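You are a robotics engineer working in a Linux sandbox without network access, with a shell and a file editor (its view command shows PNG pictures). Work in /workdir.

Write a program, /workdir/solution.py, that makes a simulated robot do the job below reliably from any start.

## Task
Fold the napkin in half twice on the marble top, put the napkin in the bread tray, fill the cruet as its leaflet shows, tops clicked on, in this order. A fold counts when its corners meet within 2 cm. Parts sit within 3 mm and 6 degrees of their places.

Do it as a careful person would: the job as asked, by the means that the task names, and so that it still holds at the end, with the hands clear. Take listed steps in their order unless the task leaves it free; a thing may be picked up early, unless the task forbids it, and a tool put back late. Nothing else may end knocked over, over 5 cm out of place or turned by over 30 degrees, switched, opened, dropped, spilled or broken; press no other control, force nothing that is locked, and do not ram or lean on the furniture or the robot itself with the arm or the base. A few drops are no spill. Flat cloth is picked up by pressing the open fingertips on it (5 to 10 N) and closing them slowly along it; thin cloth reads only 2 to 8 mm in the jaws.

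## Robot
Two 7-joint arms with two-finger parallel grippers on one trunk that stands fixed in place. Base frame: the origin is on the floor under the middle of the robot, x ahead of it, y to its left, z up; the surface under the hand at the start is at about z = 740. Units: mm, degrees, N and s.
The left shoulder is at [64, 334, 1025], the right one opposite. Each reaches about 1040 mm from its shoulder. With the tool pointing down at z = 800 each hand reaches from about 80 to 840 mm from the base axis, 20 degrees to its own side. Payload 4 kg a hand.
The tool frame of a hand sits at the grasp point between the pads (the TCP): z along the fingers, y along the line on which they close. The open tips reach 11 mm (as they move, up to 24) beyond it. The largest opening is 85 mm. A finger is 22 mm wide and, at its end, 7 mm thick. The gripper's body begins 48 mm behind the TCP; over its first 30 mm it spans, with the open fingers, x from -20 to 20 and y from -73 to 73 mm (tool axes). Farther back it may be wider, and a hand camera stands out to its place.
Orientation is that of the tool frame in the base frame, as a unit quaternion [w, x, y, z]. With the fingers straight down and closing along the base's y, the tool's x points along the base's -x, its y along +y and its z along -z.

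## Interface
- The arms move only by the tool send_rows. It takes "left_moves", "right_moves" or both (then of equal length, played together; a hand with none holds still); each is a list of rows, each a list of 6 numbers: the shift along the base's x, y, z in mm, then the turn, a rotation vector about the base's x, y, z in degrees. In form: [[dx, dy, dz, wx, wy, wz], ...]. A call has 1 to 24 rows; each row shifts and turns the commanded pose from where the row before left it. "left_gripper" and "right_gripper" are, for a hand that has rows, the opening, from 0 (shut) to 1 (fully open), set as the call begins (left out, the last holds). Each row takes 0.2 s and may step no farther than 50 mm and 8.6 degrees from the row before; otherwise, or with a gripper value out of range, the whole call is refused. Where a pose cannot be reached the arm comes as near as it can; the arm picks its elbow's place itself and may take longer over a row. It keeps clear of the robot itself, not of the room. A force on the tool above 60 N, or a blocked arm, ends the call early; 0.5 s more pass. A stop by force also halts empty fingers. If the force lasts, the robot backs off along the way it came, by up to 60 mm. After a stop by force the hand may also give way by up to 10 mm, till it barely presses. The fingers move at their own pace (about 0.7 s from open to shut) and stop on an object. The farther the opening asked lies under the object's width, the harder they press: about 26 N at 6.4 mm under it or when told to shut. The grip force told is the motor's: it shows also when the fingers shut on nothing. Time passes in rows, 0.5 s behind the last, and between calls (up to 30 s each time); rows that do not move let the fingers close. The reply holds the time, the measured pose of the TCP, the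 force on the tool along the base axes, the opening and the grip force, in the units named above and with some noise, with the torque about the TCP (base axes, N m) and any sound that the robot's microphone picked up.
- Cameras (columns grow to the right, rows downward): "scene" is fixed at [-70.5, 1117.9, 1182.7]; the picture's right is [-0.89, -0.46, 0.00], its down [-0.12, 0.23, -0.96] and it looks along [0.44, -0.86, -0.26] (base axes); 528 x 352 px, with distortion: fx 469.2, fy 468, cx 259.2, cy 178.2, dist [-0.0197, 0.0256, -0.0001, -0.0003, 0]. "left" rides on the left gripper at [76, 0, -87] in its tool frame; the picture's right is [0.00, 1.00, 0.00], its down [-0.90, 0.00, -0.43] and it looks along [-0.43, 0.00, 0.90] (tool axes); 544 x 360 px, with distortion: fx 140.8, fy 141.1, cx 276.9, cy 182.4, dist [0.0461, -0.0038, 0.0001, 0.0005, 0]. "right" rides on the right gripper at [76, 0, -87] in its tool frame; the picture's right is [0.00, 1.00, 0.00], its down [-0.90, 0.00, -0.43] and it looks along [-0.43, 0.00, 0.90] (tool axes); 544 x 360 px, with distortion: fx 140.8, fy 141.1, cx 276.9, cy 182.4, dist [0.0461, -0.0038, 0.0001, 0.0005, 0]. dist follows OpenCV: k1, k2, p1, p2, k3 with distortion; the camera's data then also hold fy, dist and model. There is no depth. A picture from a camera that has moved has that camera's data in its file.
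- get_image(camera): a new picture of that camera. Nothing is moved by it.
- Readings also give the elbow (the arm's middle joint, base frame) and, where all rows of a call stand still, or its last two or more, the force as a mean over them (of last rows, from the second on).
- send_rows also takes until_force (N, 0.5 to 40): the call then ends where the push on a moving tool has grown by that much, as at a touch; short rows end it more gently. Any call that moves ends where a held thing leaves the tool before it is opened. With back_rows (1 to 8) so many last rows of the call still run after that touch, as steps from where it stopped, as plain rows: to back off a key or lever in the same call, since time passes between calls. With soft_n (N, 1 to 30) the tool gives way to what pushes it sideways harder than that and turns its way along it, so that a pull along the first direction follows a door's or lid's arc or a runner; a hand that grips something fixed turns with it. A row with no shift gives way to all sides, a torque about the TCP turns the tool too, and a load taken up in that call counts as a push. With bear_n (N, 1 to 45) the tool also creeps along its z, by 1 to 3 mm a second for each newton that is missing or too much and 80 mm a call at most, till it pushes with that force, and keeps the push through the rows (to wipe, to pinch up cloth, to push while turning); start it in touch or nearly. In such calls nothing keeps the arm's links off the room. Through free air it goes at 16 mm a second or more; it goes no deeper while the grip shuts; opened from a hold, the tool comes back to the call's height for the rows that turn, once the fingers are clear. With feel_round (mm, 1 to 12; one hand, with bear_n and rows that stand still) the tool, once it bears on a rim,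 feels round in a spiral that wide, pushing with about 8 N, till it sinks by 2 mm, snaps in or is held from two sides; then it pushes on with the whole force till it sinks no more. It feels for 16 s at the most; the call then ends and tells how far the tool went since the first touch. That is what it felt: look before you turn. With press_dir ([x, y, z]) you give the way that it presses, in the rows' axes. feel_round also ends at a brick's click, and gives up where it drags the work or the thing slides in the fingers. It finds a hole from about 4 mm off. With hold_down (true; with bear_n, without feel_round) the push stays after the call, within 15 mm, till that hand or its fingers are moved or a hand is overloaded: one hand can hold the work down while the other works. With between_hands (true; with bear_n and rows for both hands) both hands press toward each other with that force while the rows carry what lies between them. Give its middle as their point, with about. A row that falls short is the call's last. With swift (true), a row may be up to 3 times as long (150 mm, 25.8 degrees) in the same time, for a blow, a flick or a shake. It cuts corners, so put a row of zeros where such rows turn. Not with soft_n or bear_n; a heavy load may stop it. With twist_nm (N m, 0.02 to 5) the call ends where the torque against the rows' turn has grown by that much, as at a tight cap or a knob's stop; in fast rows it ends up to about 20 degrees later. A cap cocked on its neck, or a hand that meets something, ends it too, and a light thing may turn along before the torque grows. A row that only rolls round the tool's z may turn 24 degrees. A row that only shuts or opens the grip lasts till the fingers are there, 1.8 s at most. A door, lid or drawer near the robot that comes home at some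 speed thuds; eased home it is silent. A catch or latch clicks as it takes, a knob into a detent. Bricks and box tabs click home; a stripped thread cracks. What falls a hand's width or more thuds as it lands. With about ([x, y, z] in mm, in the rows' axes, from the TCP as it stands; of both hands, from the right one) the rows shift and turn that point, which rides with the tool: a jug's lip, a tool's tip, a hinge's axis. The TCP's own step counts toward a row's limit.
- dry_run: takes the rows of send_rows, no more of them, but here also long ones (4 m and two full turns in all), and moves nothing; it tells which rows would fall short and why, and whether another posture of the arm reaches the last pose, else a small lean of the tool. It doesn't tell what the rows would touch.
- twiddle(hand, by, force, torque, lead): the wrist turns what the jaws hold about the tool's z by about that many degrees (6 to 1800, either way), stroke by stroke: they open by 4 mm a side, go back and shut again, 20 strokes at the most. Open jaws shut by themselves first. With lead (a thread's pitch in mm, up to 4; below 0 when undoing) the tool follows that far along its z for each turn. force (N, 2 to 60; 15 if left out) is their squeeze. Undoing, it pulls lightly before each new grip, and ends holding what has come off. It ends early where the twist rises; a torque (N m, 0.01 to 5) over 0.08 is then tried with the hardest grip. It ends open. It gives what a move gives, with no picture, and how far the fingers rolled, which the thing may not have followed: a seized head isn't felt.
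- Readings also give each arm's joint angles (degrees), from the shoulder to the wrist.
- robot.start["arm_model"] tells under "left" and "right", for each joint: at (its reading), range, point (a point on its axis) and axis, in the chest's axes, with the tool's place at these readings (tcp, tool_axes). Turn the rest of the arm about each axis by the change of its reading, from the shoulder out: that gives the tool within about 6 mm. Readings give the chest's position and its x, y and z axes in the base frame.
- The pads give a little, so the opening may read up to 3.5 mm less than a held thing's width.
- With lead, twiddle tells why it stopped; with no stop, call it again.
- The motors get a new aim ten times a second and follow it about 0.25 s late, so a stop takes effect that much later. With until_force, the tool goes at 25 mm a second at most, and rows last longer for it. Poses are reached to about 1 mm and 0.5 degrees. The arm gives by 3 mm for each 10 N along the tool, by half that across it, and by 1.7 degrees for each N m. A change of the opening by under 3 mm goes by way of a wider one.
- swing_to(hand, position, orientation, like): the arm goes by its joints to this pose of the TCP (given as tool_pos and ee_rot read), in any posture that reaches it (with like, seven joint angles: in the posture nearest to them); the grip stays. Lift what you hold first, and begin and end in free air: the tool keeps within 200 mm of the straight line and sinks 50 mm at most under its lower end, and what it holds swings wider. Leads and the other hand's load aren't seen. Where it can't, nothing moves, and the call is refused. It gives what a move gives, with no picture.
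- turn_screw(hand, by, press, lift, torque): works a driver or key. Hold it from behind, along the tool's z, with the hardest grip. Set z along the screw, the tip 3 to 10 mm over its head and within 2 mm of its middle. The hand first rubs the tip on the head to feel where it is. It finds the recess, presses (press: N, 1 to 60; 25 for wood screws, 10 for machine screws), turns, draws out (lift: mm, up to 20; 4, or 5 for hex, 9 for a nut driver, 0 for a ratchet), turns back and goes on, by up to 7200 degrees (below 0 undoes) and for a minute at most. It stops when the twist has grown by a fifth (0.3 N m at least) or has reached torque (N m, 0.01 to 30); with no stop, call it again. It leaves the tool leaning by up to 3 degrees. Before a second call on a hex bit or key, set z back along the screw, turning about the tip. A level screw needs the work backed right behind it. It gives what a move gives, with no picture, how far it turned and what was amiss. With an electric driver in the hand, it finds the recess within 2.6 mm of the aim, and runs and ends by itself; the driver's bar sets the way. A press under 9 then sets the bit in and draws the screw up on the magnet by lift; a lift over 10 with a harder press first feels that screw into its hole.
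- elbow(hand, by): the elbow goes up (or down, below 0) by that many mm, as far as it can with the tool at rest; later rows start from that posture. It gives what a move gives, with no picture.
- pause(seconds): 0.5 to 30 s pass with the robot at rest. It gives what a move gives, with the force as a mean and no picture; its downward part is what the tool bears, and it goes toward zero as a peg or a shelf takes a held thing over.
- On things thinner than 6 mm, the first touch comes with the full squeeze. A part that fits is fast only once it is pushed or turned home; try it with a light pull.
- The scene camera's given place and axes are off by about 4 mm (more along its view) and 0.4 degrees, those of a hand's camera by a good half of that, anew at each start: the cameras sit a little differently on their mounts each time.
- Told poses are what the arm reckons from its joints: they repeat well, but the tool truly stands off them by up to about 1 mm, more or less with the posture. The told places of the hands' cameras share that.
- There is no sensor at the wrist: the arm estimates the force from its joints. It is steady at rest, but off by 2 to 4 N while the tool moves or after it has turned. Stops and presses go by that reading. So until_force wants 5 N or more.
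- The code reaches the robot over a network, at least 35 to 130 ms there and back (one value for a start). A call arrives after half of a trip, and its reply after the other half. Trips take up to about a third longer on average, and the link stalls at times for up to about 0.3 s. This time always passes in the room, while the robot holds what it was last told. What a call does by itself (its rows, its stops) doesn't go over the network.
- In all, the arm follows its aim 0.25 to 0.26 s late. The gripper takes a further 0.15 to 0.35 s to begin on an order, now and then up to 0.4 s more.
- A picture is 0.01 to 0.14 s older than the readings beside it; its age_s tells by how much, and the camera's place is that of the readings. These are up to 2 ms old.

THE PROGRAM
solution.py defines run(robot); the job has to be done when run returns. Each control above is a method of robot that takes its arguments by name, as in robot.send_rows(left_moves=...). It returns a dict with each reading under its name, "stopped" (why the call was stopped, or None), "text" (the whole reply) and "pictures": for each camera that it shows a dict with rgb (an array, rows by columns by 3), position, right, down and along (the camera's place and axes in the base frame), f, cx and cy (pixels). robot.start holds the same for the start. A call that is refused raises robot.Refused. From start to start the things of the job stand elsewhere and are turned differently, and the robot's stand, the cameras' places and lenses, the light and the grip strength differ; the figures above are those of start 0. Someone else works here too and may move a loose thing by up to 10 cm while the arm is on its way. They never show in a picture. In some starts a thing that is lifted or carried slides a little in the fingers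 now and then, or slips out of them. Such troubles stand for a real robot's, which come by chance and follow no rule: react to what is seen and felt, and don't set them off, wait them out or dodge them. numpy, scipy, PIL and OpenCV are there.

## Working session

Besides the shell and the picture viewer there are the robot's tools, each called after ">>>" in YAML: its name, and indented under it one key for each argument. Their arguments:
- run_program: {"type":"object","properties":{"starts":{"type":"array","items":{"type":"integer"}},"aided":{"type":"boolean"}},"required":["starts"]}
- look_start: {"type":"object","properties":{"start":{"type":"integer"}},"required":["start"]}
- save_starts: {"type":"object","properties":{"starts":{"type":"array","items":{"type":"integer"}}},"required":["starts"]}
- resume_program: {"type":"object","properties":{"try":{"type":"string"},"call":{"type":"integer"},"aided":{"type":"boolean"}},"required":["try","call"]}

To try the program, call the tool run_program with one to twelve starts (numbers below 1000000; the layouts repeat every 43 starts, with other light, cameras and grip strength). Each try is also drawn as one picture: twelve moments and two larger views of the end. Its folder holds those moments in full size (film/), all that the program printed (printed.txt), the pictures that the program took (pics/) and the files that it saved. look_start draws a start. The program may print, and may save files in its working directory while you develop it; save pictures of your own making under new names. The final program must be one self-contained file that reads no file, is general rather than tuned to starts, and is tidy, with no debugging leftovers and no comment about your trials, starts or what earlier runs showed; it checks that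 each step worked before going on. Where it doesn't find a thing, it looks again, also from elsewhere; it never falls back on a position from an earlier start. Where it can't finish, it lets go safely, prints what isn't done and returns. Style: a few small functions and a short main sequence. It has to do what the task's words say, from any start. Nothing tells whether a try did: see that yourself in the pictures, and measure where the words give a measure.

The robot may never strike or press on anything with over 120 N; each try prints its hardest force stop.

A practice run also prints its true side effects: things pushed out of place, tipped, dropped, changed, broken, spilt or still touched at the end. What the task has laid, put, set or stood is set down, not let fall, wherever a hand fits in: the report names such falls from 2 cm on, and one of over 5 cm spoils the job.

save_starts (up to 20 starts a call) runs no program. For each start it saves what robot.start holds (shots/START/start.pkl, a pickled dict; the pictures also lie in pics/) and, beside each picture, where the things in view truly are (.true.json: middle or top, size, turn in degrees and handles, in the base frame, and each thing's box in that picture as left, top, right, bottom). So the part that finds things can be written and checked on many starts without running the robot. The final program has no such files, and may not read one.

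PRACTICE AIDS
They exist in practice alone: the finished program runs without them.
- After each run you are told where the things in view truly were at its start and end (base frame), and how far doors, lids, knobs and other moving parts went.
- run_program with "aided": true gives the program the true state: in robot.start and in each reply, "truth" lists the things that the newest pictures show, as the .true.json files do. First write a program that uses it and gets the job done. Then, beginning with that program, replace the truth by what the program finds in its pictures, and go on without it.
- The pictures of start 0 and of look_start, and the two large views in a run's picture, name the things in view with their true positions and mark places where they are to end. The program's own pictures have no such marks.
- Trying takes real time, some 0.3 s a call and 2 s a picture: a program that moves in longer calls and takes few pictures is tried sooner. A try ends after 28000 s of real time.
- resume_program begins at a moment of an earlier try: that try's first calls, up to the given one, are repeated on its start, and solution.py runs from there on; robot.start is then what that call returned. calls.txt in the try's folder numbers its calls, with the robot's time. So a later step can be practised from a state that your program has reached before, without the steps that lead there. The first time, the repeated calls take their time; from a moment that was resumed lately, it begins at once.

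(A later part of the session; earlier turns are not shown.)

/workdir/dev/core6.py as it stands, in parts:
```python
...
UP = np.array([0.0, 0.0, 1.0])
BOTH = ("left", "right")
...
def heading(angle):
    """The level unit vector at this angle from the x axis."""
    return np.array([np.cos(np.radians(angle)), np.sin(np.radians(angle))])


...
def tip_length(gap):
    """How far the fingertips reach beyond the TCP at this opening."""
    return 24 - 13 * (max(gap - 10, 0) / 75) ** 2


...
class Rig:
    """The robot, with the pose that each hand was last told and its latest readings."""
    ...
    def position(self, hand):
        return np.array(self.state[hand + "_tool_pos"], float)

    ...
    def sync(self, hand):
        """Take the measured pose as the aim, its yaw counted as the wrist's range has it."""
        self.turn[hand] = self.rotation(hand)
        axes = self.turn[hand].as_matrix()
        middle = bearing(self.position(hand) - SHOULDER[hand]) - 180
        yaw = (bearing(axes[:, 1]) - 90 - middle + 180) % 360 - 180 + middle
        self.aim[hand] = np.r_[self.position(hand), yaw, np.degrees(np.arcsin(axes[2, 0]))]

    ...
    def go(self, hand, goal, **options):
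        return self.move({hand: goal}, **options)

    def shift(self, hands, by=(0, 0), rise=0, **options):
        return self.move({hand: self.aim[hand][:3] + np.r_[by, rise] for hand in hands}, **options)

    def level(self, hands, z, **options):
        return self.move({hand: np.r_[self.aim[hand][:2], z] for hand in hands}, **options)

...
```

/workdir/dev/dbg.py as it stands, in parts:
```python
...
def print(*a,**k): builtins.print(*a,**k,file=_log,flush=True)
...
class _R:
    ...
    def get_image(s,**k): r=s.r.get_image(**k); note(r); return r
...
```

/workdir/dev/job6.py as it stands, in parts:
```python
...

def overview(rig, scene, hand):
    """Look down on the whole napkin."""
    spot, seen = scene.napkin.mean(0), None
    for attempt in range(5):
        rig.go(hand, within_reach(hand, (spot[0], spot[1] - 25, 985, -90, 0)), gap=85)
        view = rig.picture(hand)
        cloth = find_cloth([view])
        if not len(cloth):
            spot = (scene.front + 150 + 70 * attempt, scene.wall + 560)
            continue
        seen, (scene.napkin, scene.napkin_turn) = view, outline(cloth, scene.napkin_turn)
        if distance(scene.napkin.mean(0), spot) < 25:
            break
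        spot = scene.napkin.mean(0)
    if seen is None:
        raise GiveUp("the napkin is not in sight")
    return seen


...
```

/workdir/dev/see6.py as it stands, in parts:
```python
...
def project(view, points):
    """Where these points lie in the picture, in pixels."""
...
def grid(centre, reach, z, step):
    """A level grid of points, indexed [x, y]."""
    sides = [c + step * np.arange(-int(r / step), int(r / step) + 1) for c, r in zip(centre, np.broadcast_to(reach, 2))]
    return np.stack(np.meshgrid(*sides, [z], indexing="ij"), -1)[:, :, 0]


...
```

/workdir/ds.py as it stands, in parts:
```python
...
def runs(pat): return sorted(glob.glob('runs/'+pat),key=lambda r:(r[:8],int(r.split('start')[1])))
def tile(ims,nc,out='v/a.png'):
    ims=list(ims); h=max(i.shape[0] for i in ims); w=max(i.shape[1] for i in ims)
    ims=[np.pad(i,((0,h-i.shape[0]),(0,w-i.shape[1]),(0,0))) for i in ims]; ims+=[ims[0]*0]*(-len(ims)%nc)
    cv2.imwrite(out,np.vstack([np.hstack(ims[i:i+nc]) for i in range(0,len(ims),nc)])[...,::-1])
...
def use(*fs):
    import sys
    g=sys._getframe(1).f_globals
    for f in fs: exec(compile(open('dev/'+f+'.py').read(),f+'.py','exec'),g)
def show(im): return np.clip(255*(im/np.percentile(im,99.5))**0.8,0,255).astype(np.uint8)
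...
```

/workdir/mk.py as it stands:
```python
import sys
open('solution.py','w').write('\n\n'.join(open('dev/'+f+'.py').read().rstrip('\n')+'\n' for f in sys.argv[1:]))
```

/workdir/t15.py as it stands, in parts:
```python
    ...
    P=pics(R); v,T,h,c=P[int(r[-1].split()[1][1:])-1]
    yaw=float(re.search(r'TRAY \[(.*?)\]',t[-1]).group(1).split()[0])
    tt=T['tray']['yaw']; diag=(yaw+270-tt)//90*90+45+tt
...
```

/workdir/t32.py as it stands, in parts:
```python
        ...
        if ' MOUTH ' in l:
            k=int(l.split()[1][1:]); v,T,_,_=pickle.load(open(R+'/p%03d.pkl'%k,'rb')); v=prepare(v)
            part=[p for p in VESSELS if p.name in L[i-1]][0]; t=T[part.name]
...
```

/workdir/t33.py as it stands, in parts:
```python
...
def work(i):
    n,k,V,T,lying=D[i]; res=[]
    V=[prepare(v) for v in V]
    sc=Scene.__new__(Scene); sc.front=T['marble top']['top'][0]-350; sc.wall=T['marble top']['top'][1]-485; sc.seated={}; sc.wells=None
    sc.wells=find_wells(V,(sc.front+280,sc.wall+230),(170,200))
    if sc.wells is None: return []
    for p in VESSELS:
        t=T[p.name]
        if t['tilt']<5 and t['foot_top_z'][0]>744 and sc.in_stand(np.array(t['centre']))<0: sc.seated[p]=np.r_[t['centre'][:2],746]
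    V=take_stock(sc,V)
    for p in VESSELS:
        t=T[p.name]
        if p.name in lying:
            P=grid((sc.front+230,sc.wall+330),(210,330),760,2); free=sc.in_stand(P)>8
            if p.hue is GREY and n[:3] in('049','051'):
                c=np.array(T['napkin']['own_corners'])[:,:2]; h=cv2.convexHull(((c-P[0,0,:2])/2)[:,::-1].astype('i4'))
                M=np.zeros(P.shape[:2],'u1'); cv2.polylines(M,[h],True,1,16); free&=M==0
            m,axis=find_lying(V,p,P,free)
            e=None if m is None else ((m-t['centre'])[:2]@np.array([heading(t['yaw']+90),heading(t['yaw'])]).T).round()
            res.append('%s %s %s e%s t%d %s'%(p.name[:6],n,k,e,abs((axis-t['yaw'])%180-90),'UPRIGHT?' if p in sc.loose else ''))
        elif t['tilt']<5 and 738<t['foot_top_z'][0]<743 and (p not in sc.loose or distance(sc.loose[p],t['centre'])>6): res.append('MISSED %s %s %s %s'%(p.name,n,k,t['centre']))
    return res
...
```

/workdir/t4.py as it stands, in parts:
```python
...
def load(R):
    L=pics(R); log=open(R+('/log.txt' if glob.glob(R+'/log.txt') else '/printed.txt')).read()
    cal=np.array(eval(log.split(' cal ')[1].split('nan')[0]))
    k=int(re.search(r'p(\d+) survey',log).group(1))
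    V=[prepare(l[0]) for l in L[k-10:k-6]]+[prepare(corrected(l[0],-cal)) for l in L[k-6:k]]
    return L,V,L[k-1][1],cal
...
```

```bash
cd /workdir; ls runs/053_start1032 runs/053_start1032/pics | head -20; ls runs/053_start1032/pics | wc -l; for r in runs/04[1568]_*; do echo -n "${r#runs/} L$(( ${r##*start} % 43 )) "; grep -E " FOLD | TRAY " $r/log.txt | sed -E 's/.*(FOLD|TRAY) (pull [0-9]+|\[[^]]*\]) //; s/ max ([0-9]+).*/ <\1>/; s/,//g' | tr '\n' ' '; echo; done
```

```text
runs/053_start1032:
calls.txt
film
film.png
pics
printed.txt
solution.py

runs/053_start1032/pics:
000_left.json
000_left.png
000_right.json
000_right.png
000_scene.json
000_scene.png
005_left.json
005_left.png
006_right.json
006_right.png
008_right.json
236
041_start20 L20 [[4 -4 0] [0 3 2]] <5> [[-1 3 1] [2 0 8] [-13 9 12]] <19> [[-1 -1 0] [-1 -2 5] [-4 2 6]] <7> 
041_start22 L22 [[3 -3 3] [-2 1 5]] <5> [[-2 1 1] [-3 -7 2] [-15 -2 6]] <16> [[-1 -2 0] [-1 -7 2] [-7 -6 5]] <9> 
041_start24 L24 [[0 -2 1] [-1 3 2]] <3> [[-1 2 1] [-1 5 2] [2 11 5]] <12> [[0 0 1] [1 3 1] [3 7 3]] <7> 
041_start28 L28 [[2 -3 1] [0 2 3]] <3> [[-1 2 1] [2 -1 6] [3 5 9]] <10> [[0 0 1] [3 -2 3] [5 2 6]] <8> 
041_start29 L29 [[4 -3 0] [-1 1 3]] <5> [[-1 1 1] [0 -1 2] [-8 3 3]] <9> [[0 -1 0] [0 -2 2] [-2 2 3]] <4> 
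041_start30 L30 [[2 -4 0] [-3 0 4]] <5> [[-2 1 1] [2 -2 3] [1 2 6]] <6> [[-2 0 0] [1 -3 2] [3 0 4]] <6> 
041_start31 L31 [[4 -3 0] [-1 1 3]] <5> [[0 1 1] [1 -1 2] [-7 3 3]] <8> [[-1 -3 0] [1 -5 2] [0 -2 3]] <5> 
041_start32 L32 [[2 -3 6] [-2 0 4]] <7> [[-1 0 1] [3 8 5] [4 14 8]] <16> [[-1 1 1] [5 6 4] [7 20 7]] <22> 
045_start161 L32 [[2 -2 0] [-1 1 2]] <2> [[-1 1 1] [-1 -7 2] [-4 -4 3]] <8> [[-3 -1 1] [-5 -9 2] [-9 -8 3]] <12> 
045_start20 L20 [[3 -3 0] [0 2 2]] <4> [[0 2 1] [3 -4 4] [-2 5 10]] <11> [[-1 -2 1] [3 -6 3] [1 0 9]] <9> 
045_start76 L33 [[3 -2 0] [0 1 1]] <3> [[-1 2 1] [4 1 1] [4 3 4]] <6> [[-1 -1 0] [0 -2 2] [-1 2 4]] <5> 
045_start77 L34 [[2 -2 0] [0 3 3]] <4> [[-1 3 1] [4 0 2] [3 4 5]] <7> [[0 1 1] [0 -2 2] [0 1 4]] <4> 
045_start78 L35 [[3 -4 0] [-1 3 1]] <5> [[-1 3 1] [3 -2 2] [1 0 5]] <6> [[0 1 1] [2 -3 2] [5 0 6]] <7> 
045_start79 L36 [[3 -2 0] [-1 2 3]] <3> [[-2 2 1] [1 2 3] [4 9 5]] <10> [[-1 -1 0] [1 1 2] [2 5 4]] <7> 
045_start83 L40 
045_start85 L42 [[3 -2 0] [0 2 4]] <4> [[0 1 1] [-5 -12 3] [-10 -5 6]] <13> [[-1 1 1] [-6 -10 2] [-8 -6 4]] <11> 
046_start430 L0 [[2 1 1] [2 12 23]] <26> [[7 4 0] [5 -9 4] [6 -1 8]] <13> [[2 1 0] [-2 -8 2] [0 -5 5]] <9> 
046_start431 L1 [[4 -3 0] [0 2 1]] <5> [[-2 2 1] [1 1 4] [0 6 7]] <9> [[-1 -2 0] [3 -2 3] [6 3 5]] <9> 
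046_start432 L2 [[3 -4 3] [-1 1 4]] <5> [[-1 1 1] [0 -3 2] [-9 -3 3]] <9> [[1 -1 1] [3 -4 2] [1 -2 4]] <5> 
046_start433 L3 [[3 -4 2] [-1 3 2]] <5> [[-1 3 1] [2 0 4] [2 4 8]] <9> [[-1 0 0] [4 -2 4] [6 1 6]] <9> 
046_start434 L4 [[3 -4 0] [-3 1 3]] <5> [[-3 0 1] [2 3 2] [3 6 4]] <8> [[-1 -1 0] [2 1 2] [3 5 4]] <8> 
046_start435 L5 [[3 -3 0] [-2 2 3]] <4> [[-1 1 1] [2 3 3] [-4 6 5]] <8> [[-1 1 1] [3 2 4] [0 7 5]] <8> 
046_start436 L6 [[3 -3 0] [-2 2 3]] <4> [[-1 1 1] [3 -2 4] [-4 4 7]] <9> [[0 0 1] [2 0 3] [-4 2 6]] <7> 
046_start83 L40 [[1 -1 5] [0 2 5]] <5> [[-1 3 1] [3 -2 7] [4 4 9]] <10> [[0 -1 1] [4 -6 4] [7 -2 6]] <9> 
048_start437 L7 [[2 -2 0] [-1 2 4]] <4> [[-1 1 1] [0 -4 2] [-6 0 5]] <7> [[-1 -1 0] [0 -2 1] [-1 0 4]] <4> 
048_start438 L8 [[3 -4 1] [1 3 2]] <5> [[-1 2 1] [1 -3 10] [-11 6 13]] <18> [[0 -1 1] [1 -5 7] [-1 1 11]] <11> 
048_start439 L9 [[5 -3 0] [-1 1 3]] <5> [[-1 1 1] [2 -4 3] [1 0 9]] <9> [[-1 -1 1] [-1 -6 2] [0 -3 5]] <6> 
048_start440 L10 [[4 -2 0] [0 1 3]] <4> [[0 1 1] [5 -1 2] [0 -2 4]] <5> [[-1 -1 0] [3 -3 1] [0 -4 5]] <6> 
048_start441 L11 [[0 1 7] [4 3 9]] <10> [[4 1 0] [6 0 6] [7 5 10]] <13> [[3 -3 1] [6 -3 2] [9 2 5]] <10> 
048_start442 L12 [[3 -3 0] [-2 2 1]] <4> [[-1 2 1] [0 -1 2] [3 4 6]] <7> [[-1 0 1] [0 -2 2] [1 2 5]] <5> 
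048_start443 L13 [[4 -3 0] [-1 1 1]] <5> [[0 2 1] [5 -5 4] [3 0 7]] <9> [[0 -1 1] [2 -5 2] [3 -4 5]] <7> 
048_start444 L14 [[3 -2 0] [-1 1 1]] <3> [[-1 2 1] [4 -1 2] [3 3 5]] <6> [[-1 1 1] [2 0 2] [3 1 4]] <5> 
048_start445 L15 [[4 -3 3] [-1 1 5]] <6> [[-1 2 1] [4 -1 2] [1 2 5]] <5> [[0 -1 1] [3 -4 2] [5 -1 4]] <6> 
048_start446 L16 [[3 -2 0] [0 1 3]] <3> [[-1 1 1] [-4 -9 1] [-7 -3 7]] <10> [[0 -1 1] [-5 -13 1] [-8 -9 7]] <14> 
048_start447 L17 [[8 -5 4] [1 0 3]] <9> [[0 2 1] [4 0 5] [0 4 9]] <9> [[-1 -1 0] [0 -4 4] [1 0 7]] <7> 
048_start448 L18 [[3 -3 0] [-3 0 4]] <5> [[-2 0 1] [3 2 4] [3 7 7]] <10> [[0 -2 1] [3 -2 3] [4 2 5]] <7> 
```

View /workdir/runs/053_start1032/film.png

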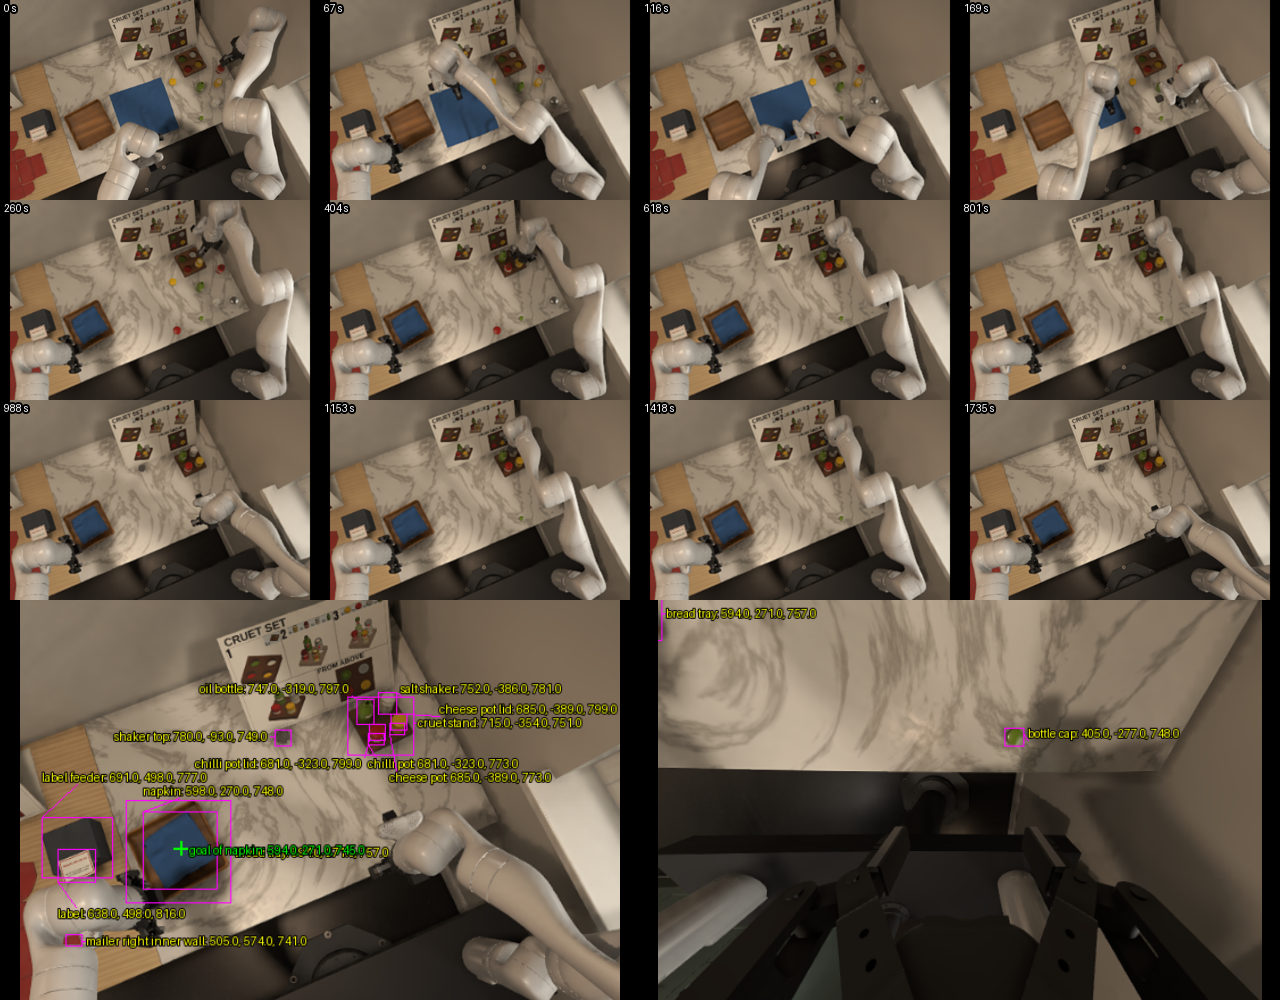

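```bash
cd /workdir && head -3 runs/053_start1032/calls.txt | cut -c1-300; sed -n 330,345p runs/053_start1032/calls.txt | cut -c1-260; cat runs/053_start1032/pics/$(ls runs/053_start1032/pics | grep json | sed -n 50p); ls runs/053_start1032/pics | grep png | tr '\n' ' ' | sed 's/_right.png//g'
```

```text
1 12.2 s swing_to
2 24.2 s swing_to
3 24.3 s get_image
330 514.2 s get_image
331 515.8 s send_rows
332 516.6 s send_rows
333 517.6 s send_rows
334 520.8 s send_rows
335 521.6 s send_rows
336 522.4 s send_rows
337 524.0 s send_rows
338 524.9 s send_rows
339 525.8 s send_rows
340 527.5 s send_rows
341 528.3 s send_rows
342 529.1 s send_rows
343 530.7 s send_rows
344 531.5 s send_rows
345 532.3 s send_rows
{"position": [592.5, 322.4, 1071.4], "right": [1.0, 0.0004, 0.0094], "down": [-0.0037, -0.9036, 0.4285], "along": [0.0087, -0.4285, -0.9035], "f": 140.8, "cx": 276.9, "cy": 182.4, "fy": 141.1, "dist": [0.0461, -0.0038, 0.0001, 0.0005, 0], "model": "radial", "age_s": 0.114}000_left.png 000 000_scene.png 005_left.png 006 008 012 014 017 020 022 025 027 029 032 038 040 044_left.png 046_left.png 048_left.png 058_left.png 060_left.png 064_left.png 065 079_left.png 080 091_left.png 094_left.png 1000 1007 106_left.png 117_left.png 1193 1195 1197 1199 119_left.png 1201 1203 1206 1210 1217 121_left.png 1402 1404 1406 1408 1410 1412 144_left.png 148 150 152 154 156 159 164 168 177 187 190 195 198 200 202 204 206 209 213 220 230 233 243 254 257 265 275 278 285 296 299 307 333 336 348 350 352 354 356 358 361 365 372 562 564 566 568 570 572 575 578 585 773 775 777 779 781 783 787 790 797 984 986 988 990 992 994 997 
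```

```bash
cd /workdir && cat > t34.py <<'EOF'
import sys,json
from ds import *
R=sys.argv[1]; ims=[]
for k in sys.argv[2].split(','):
    f=glob.glob(R+'/pics/%03d_*.png'%int(k))[0]; im=cv2.imread(f)[...,::-1].copy(); j=json.load(open(f[:-3]+'json'))
    im=show(im); cv2.putText(im,k+' '+str(j['position']),(5,15),0,.45,(255,255,0),1); ims.append(im)
tile(ims,int(sys.argv[3]) if len(sys.argv)>3 else 3)
EOF
python3 t34.py runs/053_start1032 333,336,361,365,372,575,578,585,797; sed -n '300,335p' runs/053_start1032/calls.txt | awk '{printf "%s:%s:%s ",$1,$2,substr($4,1,4)}'
```

```text
300:474.6:send 301:476.9:send 302:479.0:send 303:479.8:send 304:481.0:send 305:482.3:send 306:484.5:send 307:484.6:get_ 308:486.1:send 309:486.2:get_ 310:487.6:send 311:487.7:get_ 312:489.3:send 313:489.4:get_ 314:490.8:send 315:490.9:get_ 316:492.5:send 317:492.6:get_ 318:496.6:send 319:499.4:send 320:499.5:get_ 321:500.9:send 322:504.3:send 323:504.4:get_ 324:505.3:send 325:507.1:send 326:508.9:send 327:510.5:send 328:511.9:send 329:514.1:send 330:514.2:get_ 331:515.8:send 332:516.6:send 333:517.6:send 334:520.8:send 335:521.6:send 
```

View /workdir/v/a.png

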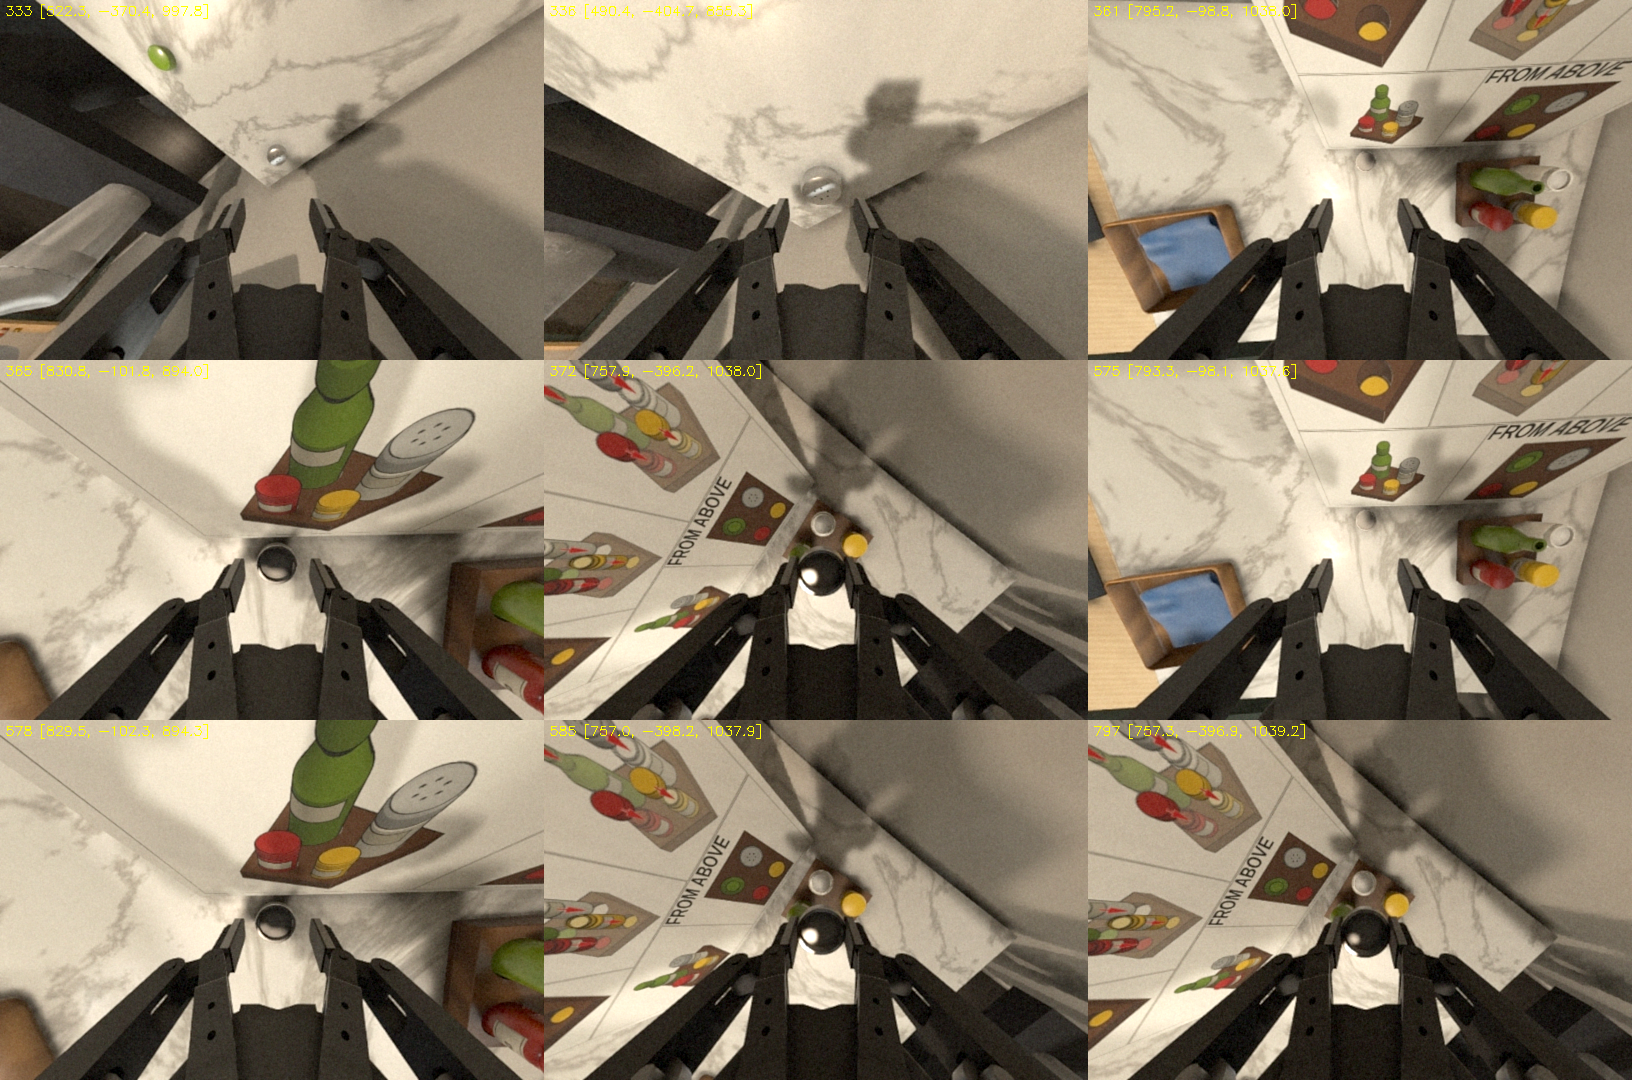

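```bash
cd /workdir && cat > t35.py <<'EOF'
import sys,json
from ds import *
use('core','see','job')
def load(f):
    j=json.load(open(f[:-3]+'json')); v=dict(j,rgb=cv2.imread(f)[...,::-1].copy(),position=np.array(j['position']),axes=np.array([j['right'],j['down'],j['along']]))
    return v
ims=[]
for R in sys.argv[1:]:
    fs=sorted(glob.glob(R+'/pics/*_left.png'),key=lambda f:int(f.split('/')[-1].split('_')[0]))[-7:]
    for f in fs:
        v=load(f); c=v['position']+v['axes'][2]*40; P=grid((c[0],c[1]-50),(170,200),742,0.7)
        im=cv2.remap(v['rgb'],project(v,P).astype('f4'),None,cv2.INTER_CUBIC)[::-1,::-1]
        im=np.ascontiguousarray(show(im)); cv2.putText(im,R[-4:]+' '+f.split('/')[-1],(5,15),0,.5,(255,0,0),1); ims.append(im)
ims=[i for k,i in enumerate(ims) if k%7 in (0,2,3,6)]
tile([cv2.resize(i,None,fx=.75,fy=.75,interpolation=cv2.INTER_AREA) for i in ims],4)
EOF
python3 t35.py runs/053_start1042 runs/053_start1043; for r in runs/0[2-4]*; do f=$r/log.txt; [ -f $f ] || f=$r/printed.txt; grep -H -B1 -E "FIT (.* lid|shaker top|bottle cap) False" $f | grep LEFT | head -1 | cut -c1-150; done; ls -d runs/02[3-9]* runs/03* runs/04[0-8]* | wc -l
```

```text
runs/025_start10/log.txt-385 p56 LEFT chilli pot lid [296.0, -545.0, 747.0] [740.0, 754.0] 0
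runs/025_start15/log.txt-572 p68 LEFT bottle cap [495.0, -280.0, 748.0] [740.0, 757.0] 0
runs/025_start9/log.txt-524 p59 LEFT bottle cap [551.0, -227.0, 748.0] [740.0, 757.0] 0
runs/034_start15/log.txt-524 p69 LEFT bottle cap [494.0, -280.0, 748.0] [740.0, 757.0] 0
runs/034_start8/log.txt-359 p51 LEFT cheese pot lid [591.0, -211.0, 747.0] [740.0, 754.0] 0
runs/035_start18/log.txt-602 p77 LEFT shaker top [308.0, -337.0, 749.0] [740.0, 758.0] 0
runs/035_start26/log.txt-391 p59 LEFT cheese pot lid [285.0, -500.0, 747.0] [740.0, 754.0] 0
runs/035_start7/log.txt-425 p56 LEFT chilli pot lid [363.0, -485.0, 747.0] [740.0, 754.0] 0
runs/041_start20/log.txt-546 p69 LEFT shaker top [510.0, -448.0, 749.0] [740.0, 758.0] 0
runs/041_start28/log.txt-423 p55 LEFT chilli pot lid [690.0, -285.0, 747.0] [740.0, 754.0] 0
runs/041_start31/log.txt-395 p56 LEFT chilli pot lid [499.0, -426.0, 747.0] [740.0, 754.0] 0
runs/045_start161/log.txt-568 p60 LEFT bottle cap [592.0, -250.0, 748.0] [740.0, 757.0] 0
runs/045_start77/log.txt-636 p74 LEFT bottle cap [491.0, -307.0, 748.0] [740.0, 757.0] 0
runs/045_start85/log.txt-535 p80 LEFT chilli pot lid [629.0, -184.0, 747.0] [740.0, 754.0] 0
runs/046_start433/log.txt-495 p55 LEFT cheese pot lid [432.0, -430.0, 747.0] [740.0, 754.0] 0
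runs/046_start435/log.txt-519 p58 LEFT chilli pot lid [333.0, -511.0, 747.0] [740.0, 754.0] 0
runs/048_start440/log.txt-407 p55 LEFT shaker top [418.0, -391.0, 749.0] [740.0, 758.0] 0
121
```

View /workdir/v/a.png

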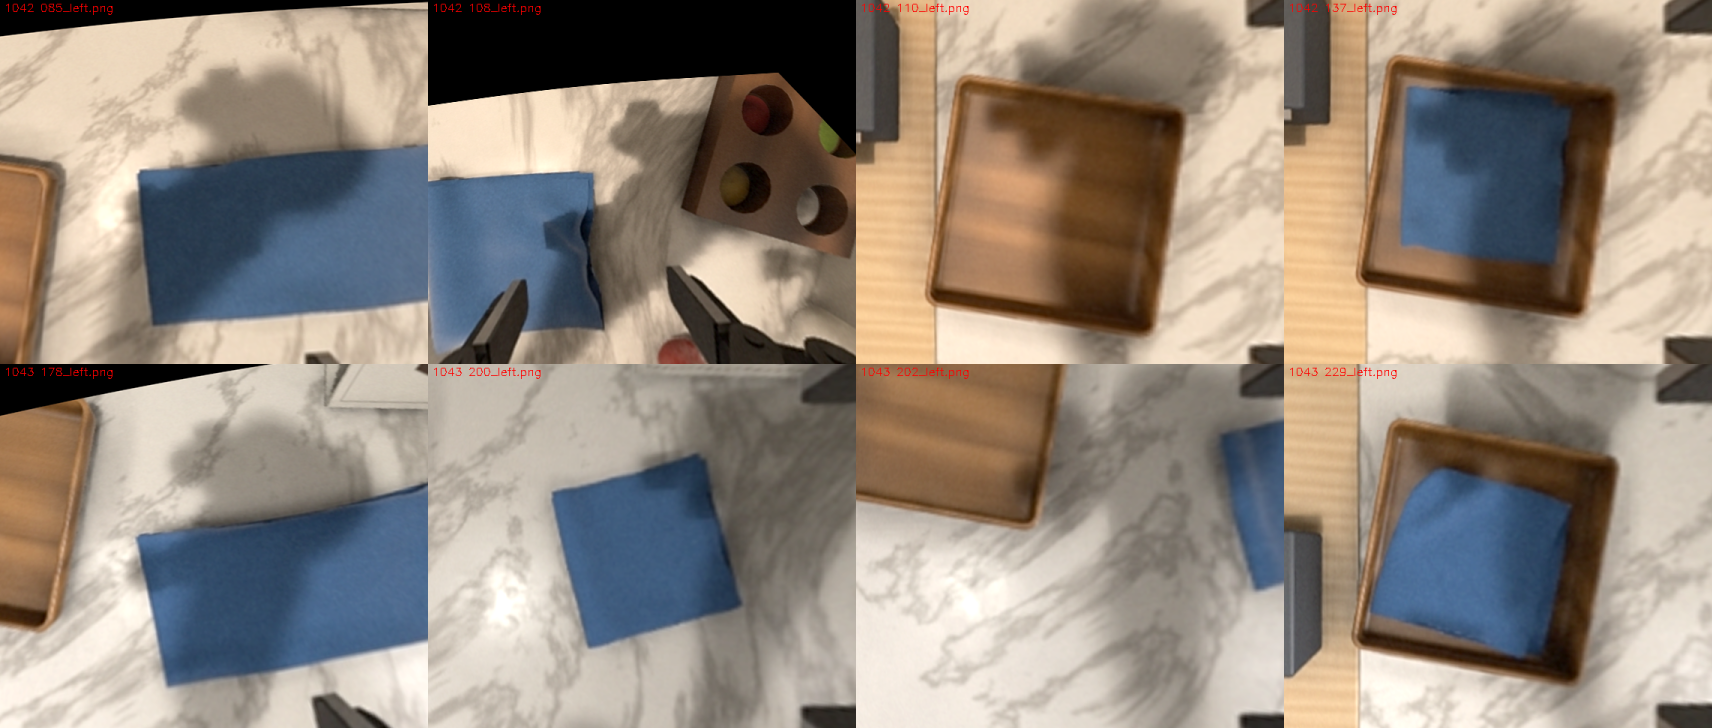

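```bash
cd /workdir && cat > t36.py <<'EOF'
import re,sys,ast
from ds import *
rows=[]
for R in [r for p in sys.argv[1:] for r in runs(p+'_*')]:
    L=open(R+'/log.txt').read().split('\n')
    F=[l for l in L if ' FOLD ' in l]; Tr=[l for l in L if ' TRAY ' in l]
    if not F or not Tr: continue
    g=lambda l:np.array(ast.literal_eval(re.search(r'\[\[.*?\]\]',l).group(0)))
    a,b=g(F[-1]),g(Tr[-1]); yaw=[float(x) for x in re.search(r'TRAY \[(.*?)\]',Tr[-1]).group(1).split()]
    turn=float([l for l in L if 'overview' in l][0].split('turn')[1])
    perp=lambda e:((e[1]+e[2]-e[0])/2)[:2]@[.707,.707]; alo=lambda e:((e[1]+e[2]-e[0])/2)[:2]@[.707,-.707]
    sides=[l for l in L[L.index(F[-1]):] if 'overview' in l][0].split('sides')[1]
    rows.append((yaw[0]+135-turn,R[4:],perp(a),perp(b),alo(a),alo(b),yaw[1],sides))
for r in sorted(rows): print('turned %4.0f %-16s perp %5.1f -> %5.1f  along %5.1f -> %5.1f lean %2.0f %s'%r)
EOF
python3 t36.py 034 035 041 045 046 048 2>&1 | tail -70
```

```text
turned -118 /046_start433    perp   2.1 ->   3.5  along   1.4 ->   4.2 lean  0  [149.8 148.4 148.1 148.4] turn 15.7
turned -111 /035_start11     perp  -3.2 -> -15.9  along  -0.4 ->  -4.6 lean  0  [151.1 148.2 144.2 146.7] turn 12.7
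turned -108 /035_start27     perp  -3.2 -> -14.8  along   1.8 ->   0.7 lean  0  [150.9 148.3 146.2 147.5] turn 11.1
turned -105 /048_start441    perp   4.6 ->   4.9  along   1.8 ->   3.5 lean  0  [148.4 147.6 147.7 148.9] turn 15.9
turned -100 /045_start78     perp  -0.0 ->   1.1  along   3.5 ->   3.9 lean 10  [150.7 148.7 147.9 147.6] turn 9.0
turned  -92 /034_start15     perp   1.4 ->   2.1  along  -1.4 ->  -0.7 lean 10  [148.8 144.4 145.2 146.3] turn 14.2
turned  -91 /035_start41     perp   5.7 ->  -0.4  along  -6.4 ->  -6.0 lean  0  [148.7 145.5 148.1 146.4] turn 6.2
turned  -91 /048_start445    perp   1.8 ->   1.4  along   2.5 ->   4.2 lean 10  [150.2 149.1 149.1 148. ] turn 15.6
turned  -89 /048_start444    perp   2.8 ->   2.1  along   2.8 ->   2.1 lean  0  [151.5 148.7 150.6 148.5] turn 8.5
turned  -89 /035_start38     perp  -9.5 ->  -8.1  along  -1.8 ->   3.9 lean  0  [150.8 147.5 147.1 147. ] turn 3.6
turned  -85 /046_start432    perp  -5.3 ->  -0.7  along  -0.4 ->   2.8 lean  0  [152.4 148.4 146.7 146.1] turn 8.6
turned  -84 /035_start19     perp   3.5 ->   2.1  along  -3.5 ->  -3.5 lean  0  [149.  147.3 149.  146.3] turn 6.8
turned  -82 /046_start83     perp   2.5 ->   1.4  along   3.2 ->   6.4 lean  0  [150.9 148.6 149.8 148.9] turn 5.6
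turned  -80 /041_start29     perp  -2.1 ->  -0.4  along  -2.8 ->  -1.1 lean  0  [150.7 148.  147.8 147.3] turn -3.4
turned  -78 /046_start430    perp  -3.5 ->  -6.4  along   6.4 ->   3.5 lean  0  [150.  150.  147.  148.5] turn 0.1
turned  -71 /034_start9      perp   7.4 ->   3.2  along  -4.6 ->  -6.7 lean  0  [149.3 146.2 150.1 147.1] turn 6.4
turned  -68 /048_start439    perp  -0.4 ->  -2.8  along   3.2 ->   2.8 lean  0  [150.8 148.8 147.9 147.7] turn 5.7
turned  -61 /046_start431    perp   2.8 ->   4.6  along  -0.7 ->   2.5 lean  0  [148.4 148.5 147.3 148.7] turn 6.1
turned  -38 /048_start446    perp  -8.1 -> -12.0  along   1.1 ->   2.8 lean  0  [150.9 148.6 145.4 148.6] turn 4.3
turned  -37 /045_start79     perp   5.7 ->   3.9  along  -0.7 ->  -1.1 lean  0  [149.4 146.7 150.2 145.5] turn 9.6
turned  -35 /048_start437    perp  -3.5 ->  -0.4  along   0.0 ->   0.4 lean  0  [150.  149.2 146.5 145. ] turn 5.4
turned  -34 /034_start7      perp  -2.1 ->   0.7  along  -0.0 ->   3.5 lean  0  [150.7 148.7 147.5 150. ] turn 8.6
turned  -34 /035_start7      perp   1.1 ->   2.1  along  -5.3 ->  -7.1 lean  0  [150.3 146.  145.3 146.1] turn 6.6
turned  -31 /048_start448    perp   6.0 ->   3.2  along  -0.4 ->   1.8 lean  0  [150.1 147.1 149.9 147.4] turn 3.8
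turned  -28 /035_start18     perp  -7.1 ->  -8.8  along  -6.4 -> -11.7 lean  0  [150.3 145.6 147.3 147.2] turn 0.9
turned  -25 /048_start447    perp   2.1 ->  -0.4  along   0.7 ->   1.8 lean  0  [148.7 148.1 148.8 148.3] turn 9.1
turned  -19 /045_start85     perp -11.7 -> -10.6  along   1.1 ->   1.4 lean  0  [151.3 148.8 147.4 148.7] turn 4.1
turned  -19 /041_start32     perp  10.6 ->  13.4  along  -4.9 ->  -4.2 lean  0  [150.2 146.4 150.7 146.8] turn 9.9
turned  -19 /045_start161    perp  -5.7 ->  -9.5  along   2.8 ->   1.8 lean  0  [152.4 148.6 148.3 146.6] turn 10.7
turned  -19 /048_start440    perp   0.4 ->  -0.7  along   3.2 ->   3.5 lean  0  [152.7 148.2 149.9 145.8] turn 7.6
turned  -14 /041_start30     perp   1.4 ->   1.1  along   2.1 ->   3.2 lean  0  [149.9 148.2 148.8 148.7] turn 6.1
turned  -14 /041_start31     perp  -1.8 ->  -0.7  along  -2.5 ->   2.1 lean  0  [150.6 148.5 147.1 146.4] turn 5.2
turned  -12 /034_start10     perp  -6.4 ->  -0.4  along  -4.2 ->   2.5 lean  0  [149.6 145.2 143.9 147.6] turn 3.8
turned  -12 /048_start442    perp   1.8 ->   0.7  along   1.1 ->   0.7 lean  0  [150.2 149.4 149.9 148.9] turn 9.7
turned  -12 /048_start438    perp  -2.8 ->  -1.1  along  -3.5 ->   1.1 lean  0  [150.9 148.2 147.4 148.7] turn 9.2
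turned  -12 /046_start435    perp   2.5 ->   4.2  along  -3.2 ->  -1.4 lean  0  [150.2 147.4 148.8 146.7] turn 5.1
turned  -11 /045_start77     perp   3.2 ->  -0.7  along   2.5 ->   0.7 lean  0  [150.3 150.2 151.  148.7] turn 2.2
turned  -11 /034_start26     perp   8.1 ->   7.4  along  -5.3 ->  -6.7 lean  0  [142.9 147.3 154.  152. ] turn 4.1
turned  -11 /035_start26     perp  -8.1 ->  -1.4  along  -1.8 ->   2.8 lean  0  [149.2 147.7 144.8 148.2] turn 1.9
turned   -9 /048_start443    perp   0.4 ->  -1.1  along   5.3 ->   4.6 lean  0  [151.2 148.7 150.1 149.3] turn 21.5
turned   -8 /041_start22     perp  -9.2 ->  -6.4  along  -2.1 ->   1.4 lean  0  [150.6 147.3 144.6 145.4] turn 3.0
turned   -6 /046_start434    perp   6.0 ->   4.6  along  -0.4 ->  -0.4 lean  0  [149.4 148.1 148.7 145.7] turn 9.2
turned   -5 /041_start28     perp   2.8 ->   2.8  along   1.4 ->   2.8 lean  0  [148.3 148.3 148.4 148.4] turn 10.8
turned   -4 /045_start76     perp   3.9 ->   0.4  along   2.5 ->  -0.4 lean  0  [150.4 149.  150.4 148. ] turn 12.6
turned   -4 /034_start8      perp   2.1 ->   3.5  along   1.4 ->   3.5 lean  0  [151.4 150.6 149.5 149.9] turn 14.3
turned   -3 /045_start20     perp   0.0 ->   0.4  along   0.7 ->   3.2 lean  0  [150.5 147.7 149.5 148.7] turn -2.0
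turned   -3 /041_start20     perp  -1.4 ->  -1.1  along  -5.7 ->  -1.8 lean  0  [149.6 149.  149.7 147.7] turn -2.9
turned   -2 /046_start436    perp   0.4 ->   0.0  along  -0.4 ->  -1.4 lean  0  [149.4 147.  147.5 147.5] turn 11.3
turned    3 /041_start24     perp   5.7 ->   4.9  along  -4.2 ->  -2.1 lean  0  [149.2 145.6 148.9 145.5] turn 9.2
turned    6 /034_start19     perp   7.1 ->   3.2  along  -4.2 ->  -2.5 lean  0  [151.7 146.4 151.3 147.2] turn 13.2
```

```bash
cd /workdir && cat > t37.py <<'EOF'
import re,sys
from ds import *
use('core','see','job')
ims=[]
for n in sys.argv[1:]:
    R='runs/'+n.replace('-','_start'); L=open(R+'/log.txt').read().split('\n')
    i=[k for k,l in enumerate(L) if ' FOLD ' in l]
    pre=int([l for l in L[:i[-1]] if 'overview' in l][-1].split()[1][1:]); post=int([l for l in L[i[-1]:] if 'overview' in l][0].split()[1][1:])
    v,T,_,_=pickle.load(open(R+'/p%03d.pkl'%post,'rb')); T0=pickle.load(open(R+'/p%03d.pkl'%pre,'rb'))[1]
    c=np.array(T['napkin']['centre'][:2]); P=grid(c,105,743,.5)
    im=np.ascontiguousarray(show(cv2.remap(v['rgb'],project(v,P).astype('f4'),None,cv2.INTER_CUBIC))[::-1,::-1])
    px=lambda p:tuple((210-(np.array(p[:2])-c)*2)[::-1].astype(int).tolist())
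    for k,p in enumerate(T['napkin']['own_corners']): cv2.circle(im,px(p),2,[(255,0,0),(255,255,0),(0,255,0),(255,0,255)][k],-1)
    for p in T0['napkin']['own_corners']: cv2.drawMarker(im,px(p),(0,0,0),0,7)
    cv2.putText(im,n+' '+re.search(r'\[\[.*?\]\]',L[i[-1]]).group(0),(2,15),0,.4,(255,0,0),1); ims.append(im)
tile(ims,4)
EOF
python3 t37.py 045-85 048-446 041-22 035-38 045-161 041-32 048-448 048-442
```

```text
(no output)
```

View /workdir/v/a.png

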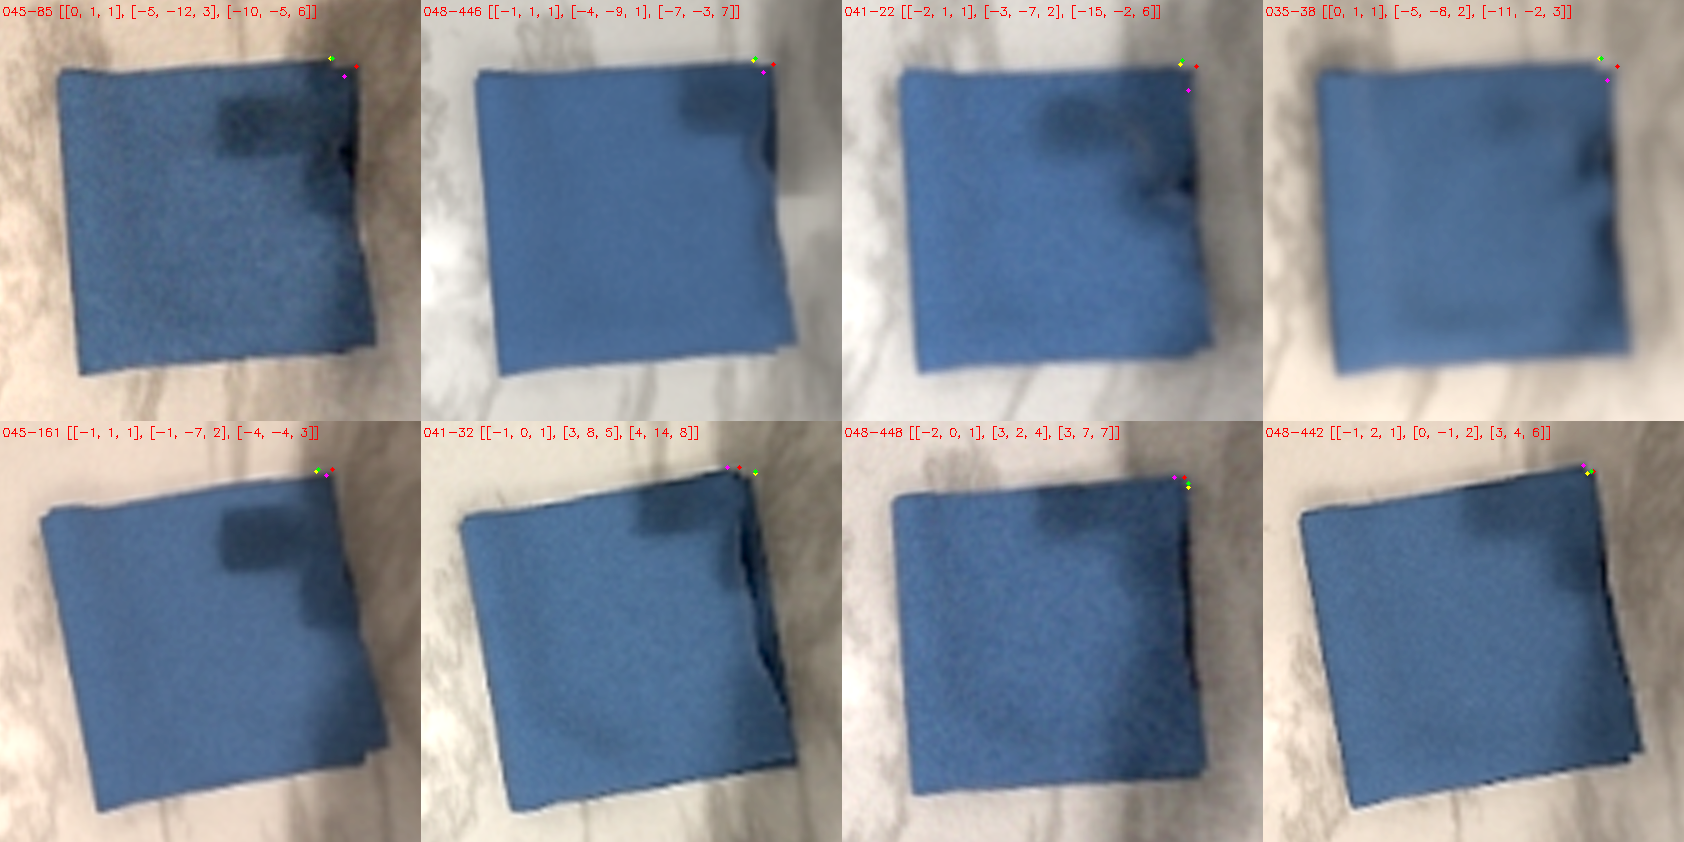

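```bash
cd /workdir && sed -n '84,112p' runs/053_start1042/calls.txt | awk '{printf "%s:%s:%s ",$1,$2,substr($4,1,4)}'; echo; sed -n '178,203p' runs/053_start1043/calls.txt | awk '{printf "%s:%s:%s ",$1,$2,substr($4,1,4)}'
cat > dev/x9.py <<'EOF'
T={}
def look(rig,tag=''):
    r=rig.robot.get_image(camera='left')
    for t in r['truth']: T[t['name']]=t
    c=np.array(T['napkin']['own_corners']); M=np.array([np.r_[heading(TURN),0],np.r_[heading(TURN+90),0],UP])
    print(tag,[np.round(M@(c[i]-c[2])).astype(int).tolist() for i in (1,0,3)],'c2',c[2],T['napkin']['top_z'],'F',rig.state['left_contact_force'])
    return c
TURN=4
def stroke(rig,spot,by,z,gap=0,yaw=-90):
    rig.go('left',np.r_[spot,800,TURN+yaw,0],gap=gap)
    rig.level(['left'],z+tip_length(gap),step=5,rows=3)
    rig.shift(['left'],rows=2); print('  press',rig.state['left_contact_force'],rig.position('left')[2]-tip_length(gap))
    rig.shift(['left'],by,step=2)
    rig.level(['left'],830,step=10)
def run(robot):
    rig=Rig(robot)
    for h in BOTH: rig.sync(h)
    c=look(rig,'start'); a,l=heading(TURN),heading(TURN+90)
    for z,by,gap in ((746,8*l+4*a,0),(744,8*l+4*a,0),(742.5,8*l+4*a,0),(744,-8*l-4*a,0),(742.5,-8*l-4*a,0),(743.5,10*l,60),(743.5,-10*l,60)):
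        stroke(rig,c[2,:2]-(70 if gap else 40)*a+30*l,by,z,gap,0 if gap else -90); c=look(rig,'%s %s %s'%(z,by.round(),gap))
EOF
python3 mk.py core see job x9
```

```text
84:143.2:send 85:144.3:send 86:145.1:send 87:145.9:send 88:147.2:send 89:147.2:get_ 90:150.4:send 91:150.5:get_ 92:152.1:send 93:152.2:get_ 94:155.6:send 95:155.7:get_ 96:157.9:send 97:159.3:send 98:160.8:send 99:162.0:send 100:163.0:send 101:164.5:send 102:166.1:send 103:167.1:send 104:168.3:send 105:170.1:send 106:175.0:send 107:176.6:send 108:179.2:send 109:180.9:send 110:182.3:send 111:184.1:send 112:185.2:send 
178:299.9:send 179:301.1:send 180:302.6:send 181:303.6:send 182:304.8:send 183:305.8:send 184:307.0:send 185:308.8:send 186:312.9:send 187:315.3:send 188:317.0:send 189:319.6:send 190:321.6:send 191:322.9:send 192:324.7:send 193:325.9:send 194:330.8:send 195:330.9:get_ 196:334.2:send 197:337.5:send 198:338.4:elbo 199:338.5:get_ 200:339.4:elbo 201:340.8:send 202:340.9:get_ 203:342.2:elbo 
```

```bash
cd /workdir && for s in 1042 1043; do paste <(grep get_image runs/053_start$s/calls.txt | awk '{print $1":"$2}') <(ls runs/053_start$s/pics | grep png | grep -v ^000 | sort -n) | grep left | tr '\t\n' '= ' ; echo; done; grep -c elbow runs/053_start*/calls.txt | tr '\n' ' '
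```

```text
3:24.4=005_left.png 38:76.7=048_left.png 40:79.2=050_left.png 42:81.1=052_left.png 45:84.9=056_left.png 57:103.7=070_left.png 67:118.5=082_left.png 69:121.7=085_left.png 80:134.6=097_left.png 89:147.2=108_left.png 91:150.5=110_left.png 93:152.2=112_left.png 95:155.7=115_left.png 114:187.7=137_left.png 
3:25.0=005_left.png 77:132.3=095_left.png 79:135.0=097_left.png 81:138.2=099_left.png 88:155.4=108_left.png 90:157.0=111_left.png 92:159.5=113_left.png 94:161.7=115_left.png 115:206.2=140_left.png 117:207.1=142_left.png 119:209.0=144_left.png 121:211.2=146_left.png 124:215.9=150_left.png 137:237.0=165_left.png 147:253.4=176_left.png 149:256.6=178_left.png 160:271.0=190_left.png 169:287.0=200_left.png 171:289.7=202_left.png 173:292.8=205_left.png 175:295.9=207_left.png 195:330.9=229_left.png 
runs/053_start1032/calls.txt:4 runs/053_start1033/calls.txt:4 runs/053_start1034/calls.txt:5 runs/053_start1035/calls.txt:9 runs/053_start1036/calls.txt:3 runs/053_start1037/calls.txt:9 runs/053_start1038/calls.txt:9 runs/053_start1039/calls.txt:4 runs/053_start1040/calls.txt:5 runs/053_start1041/calls.txt:3 runs/053_start1042/calls.txt:3 runs/053_start1043/calls.txt:11 
```

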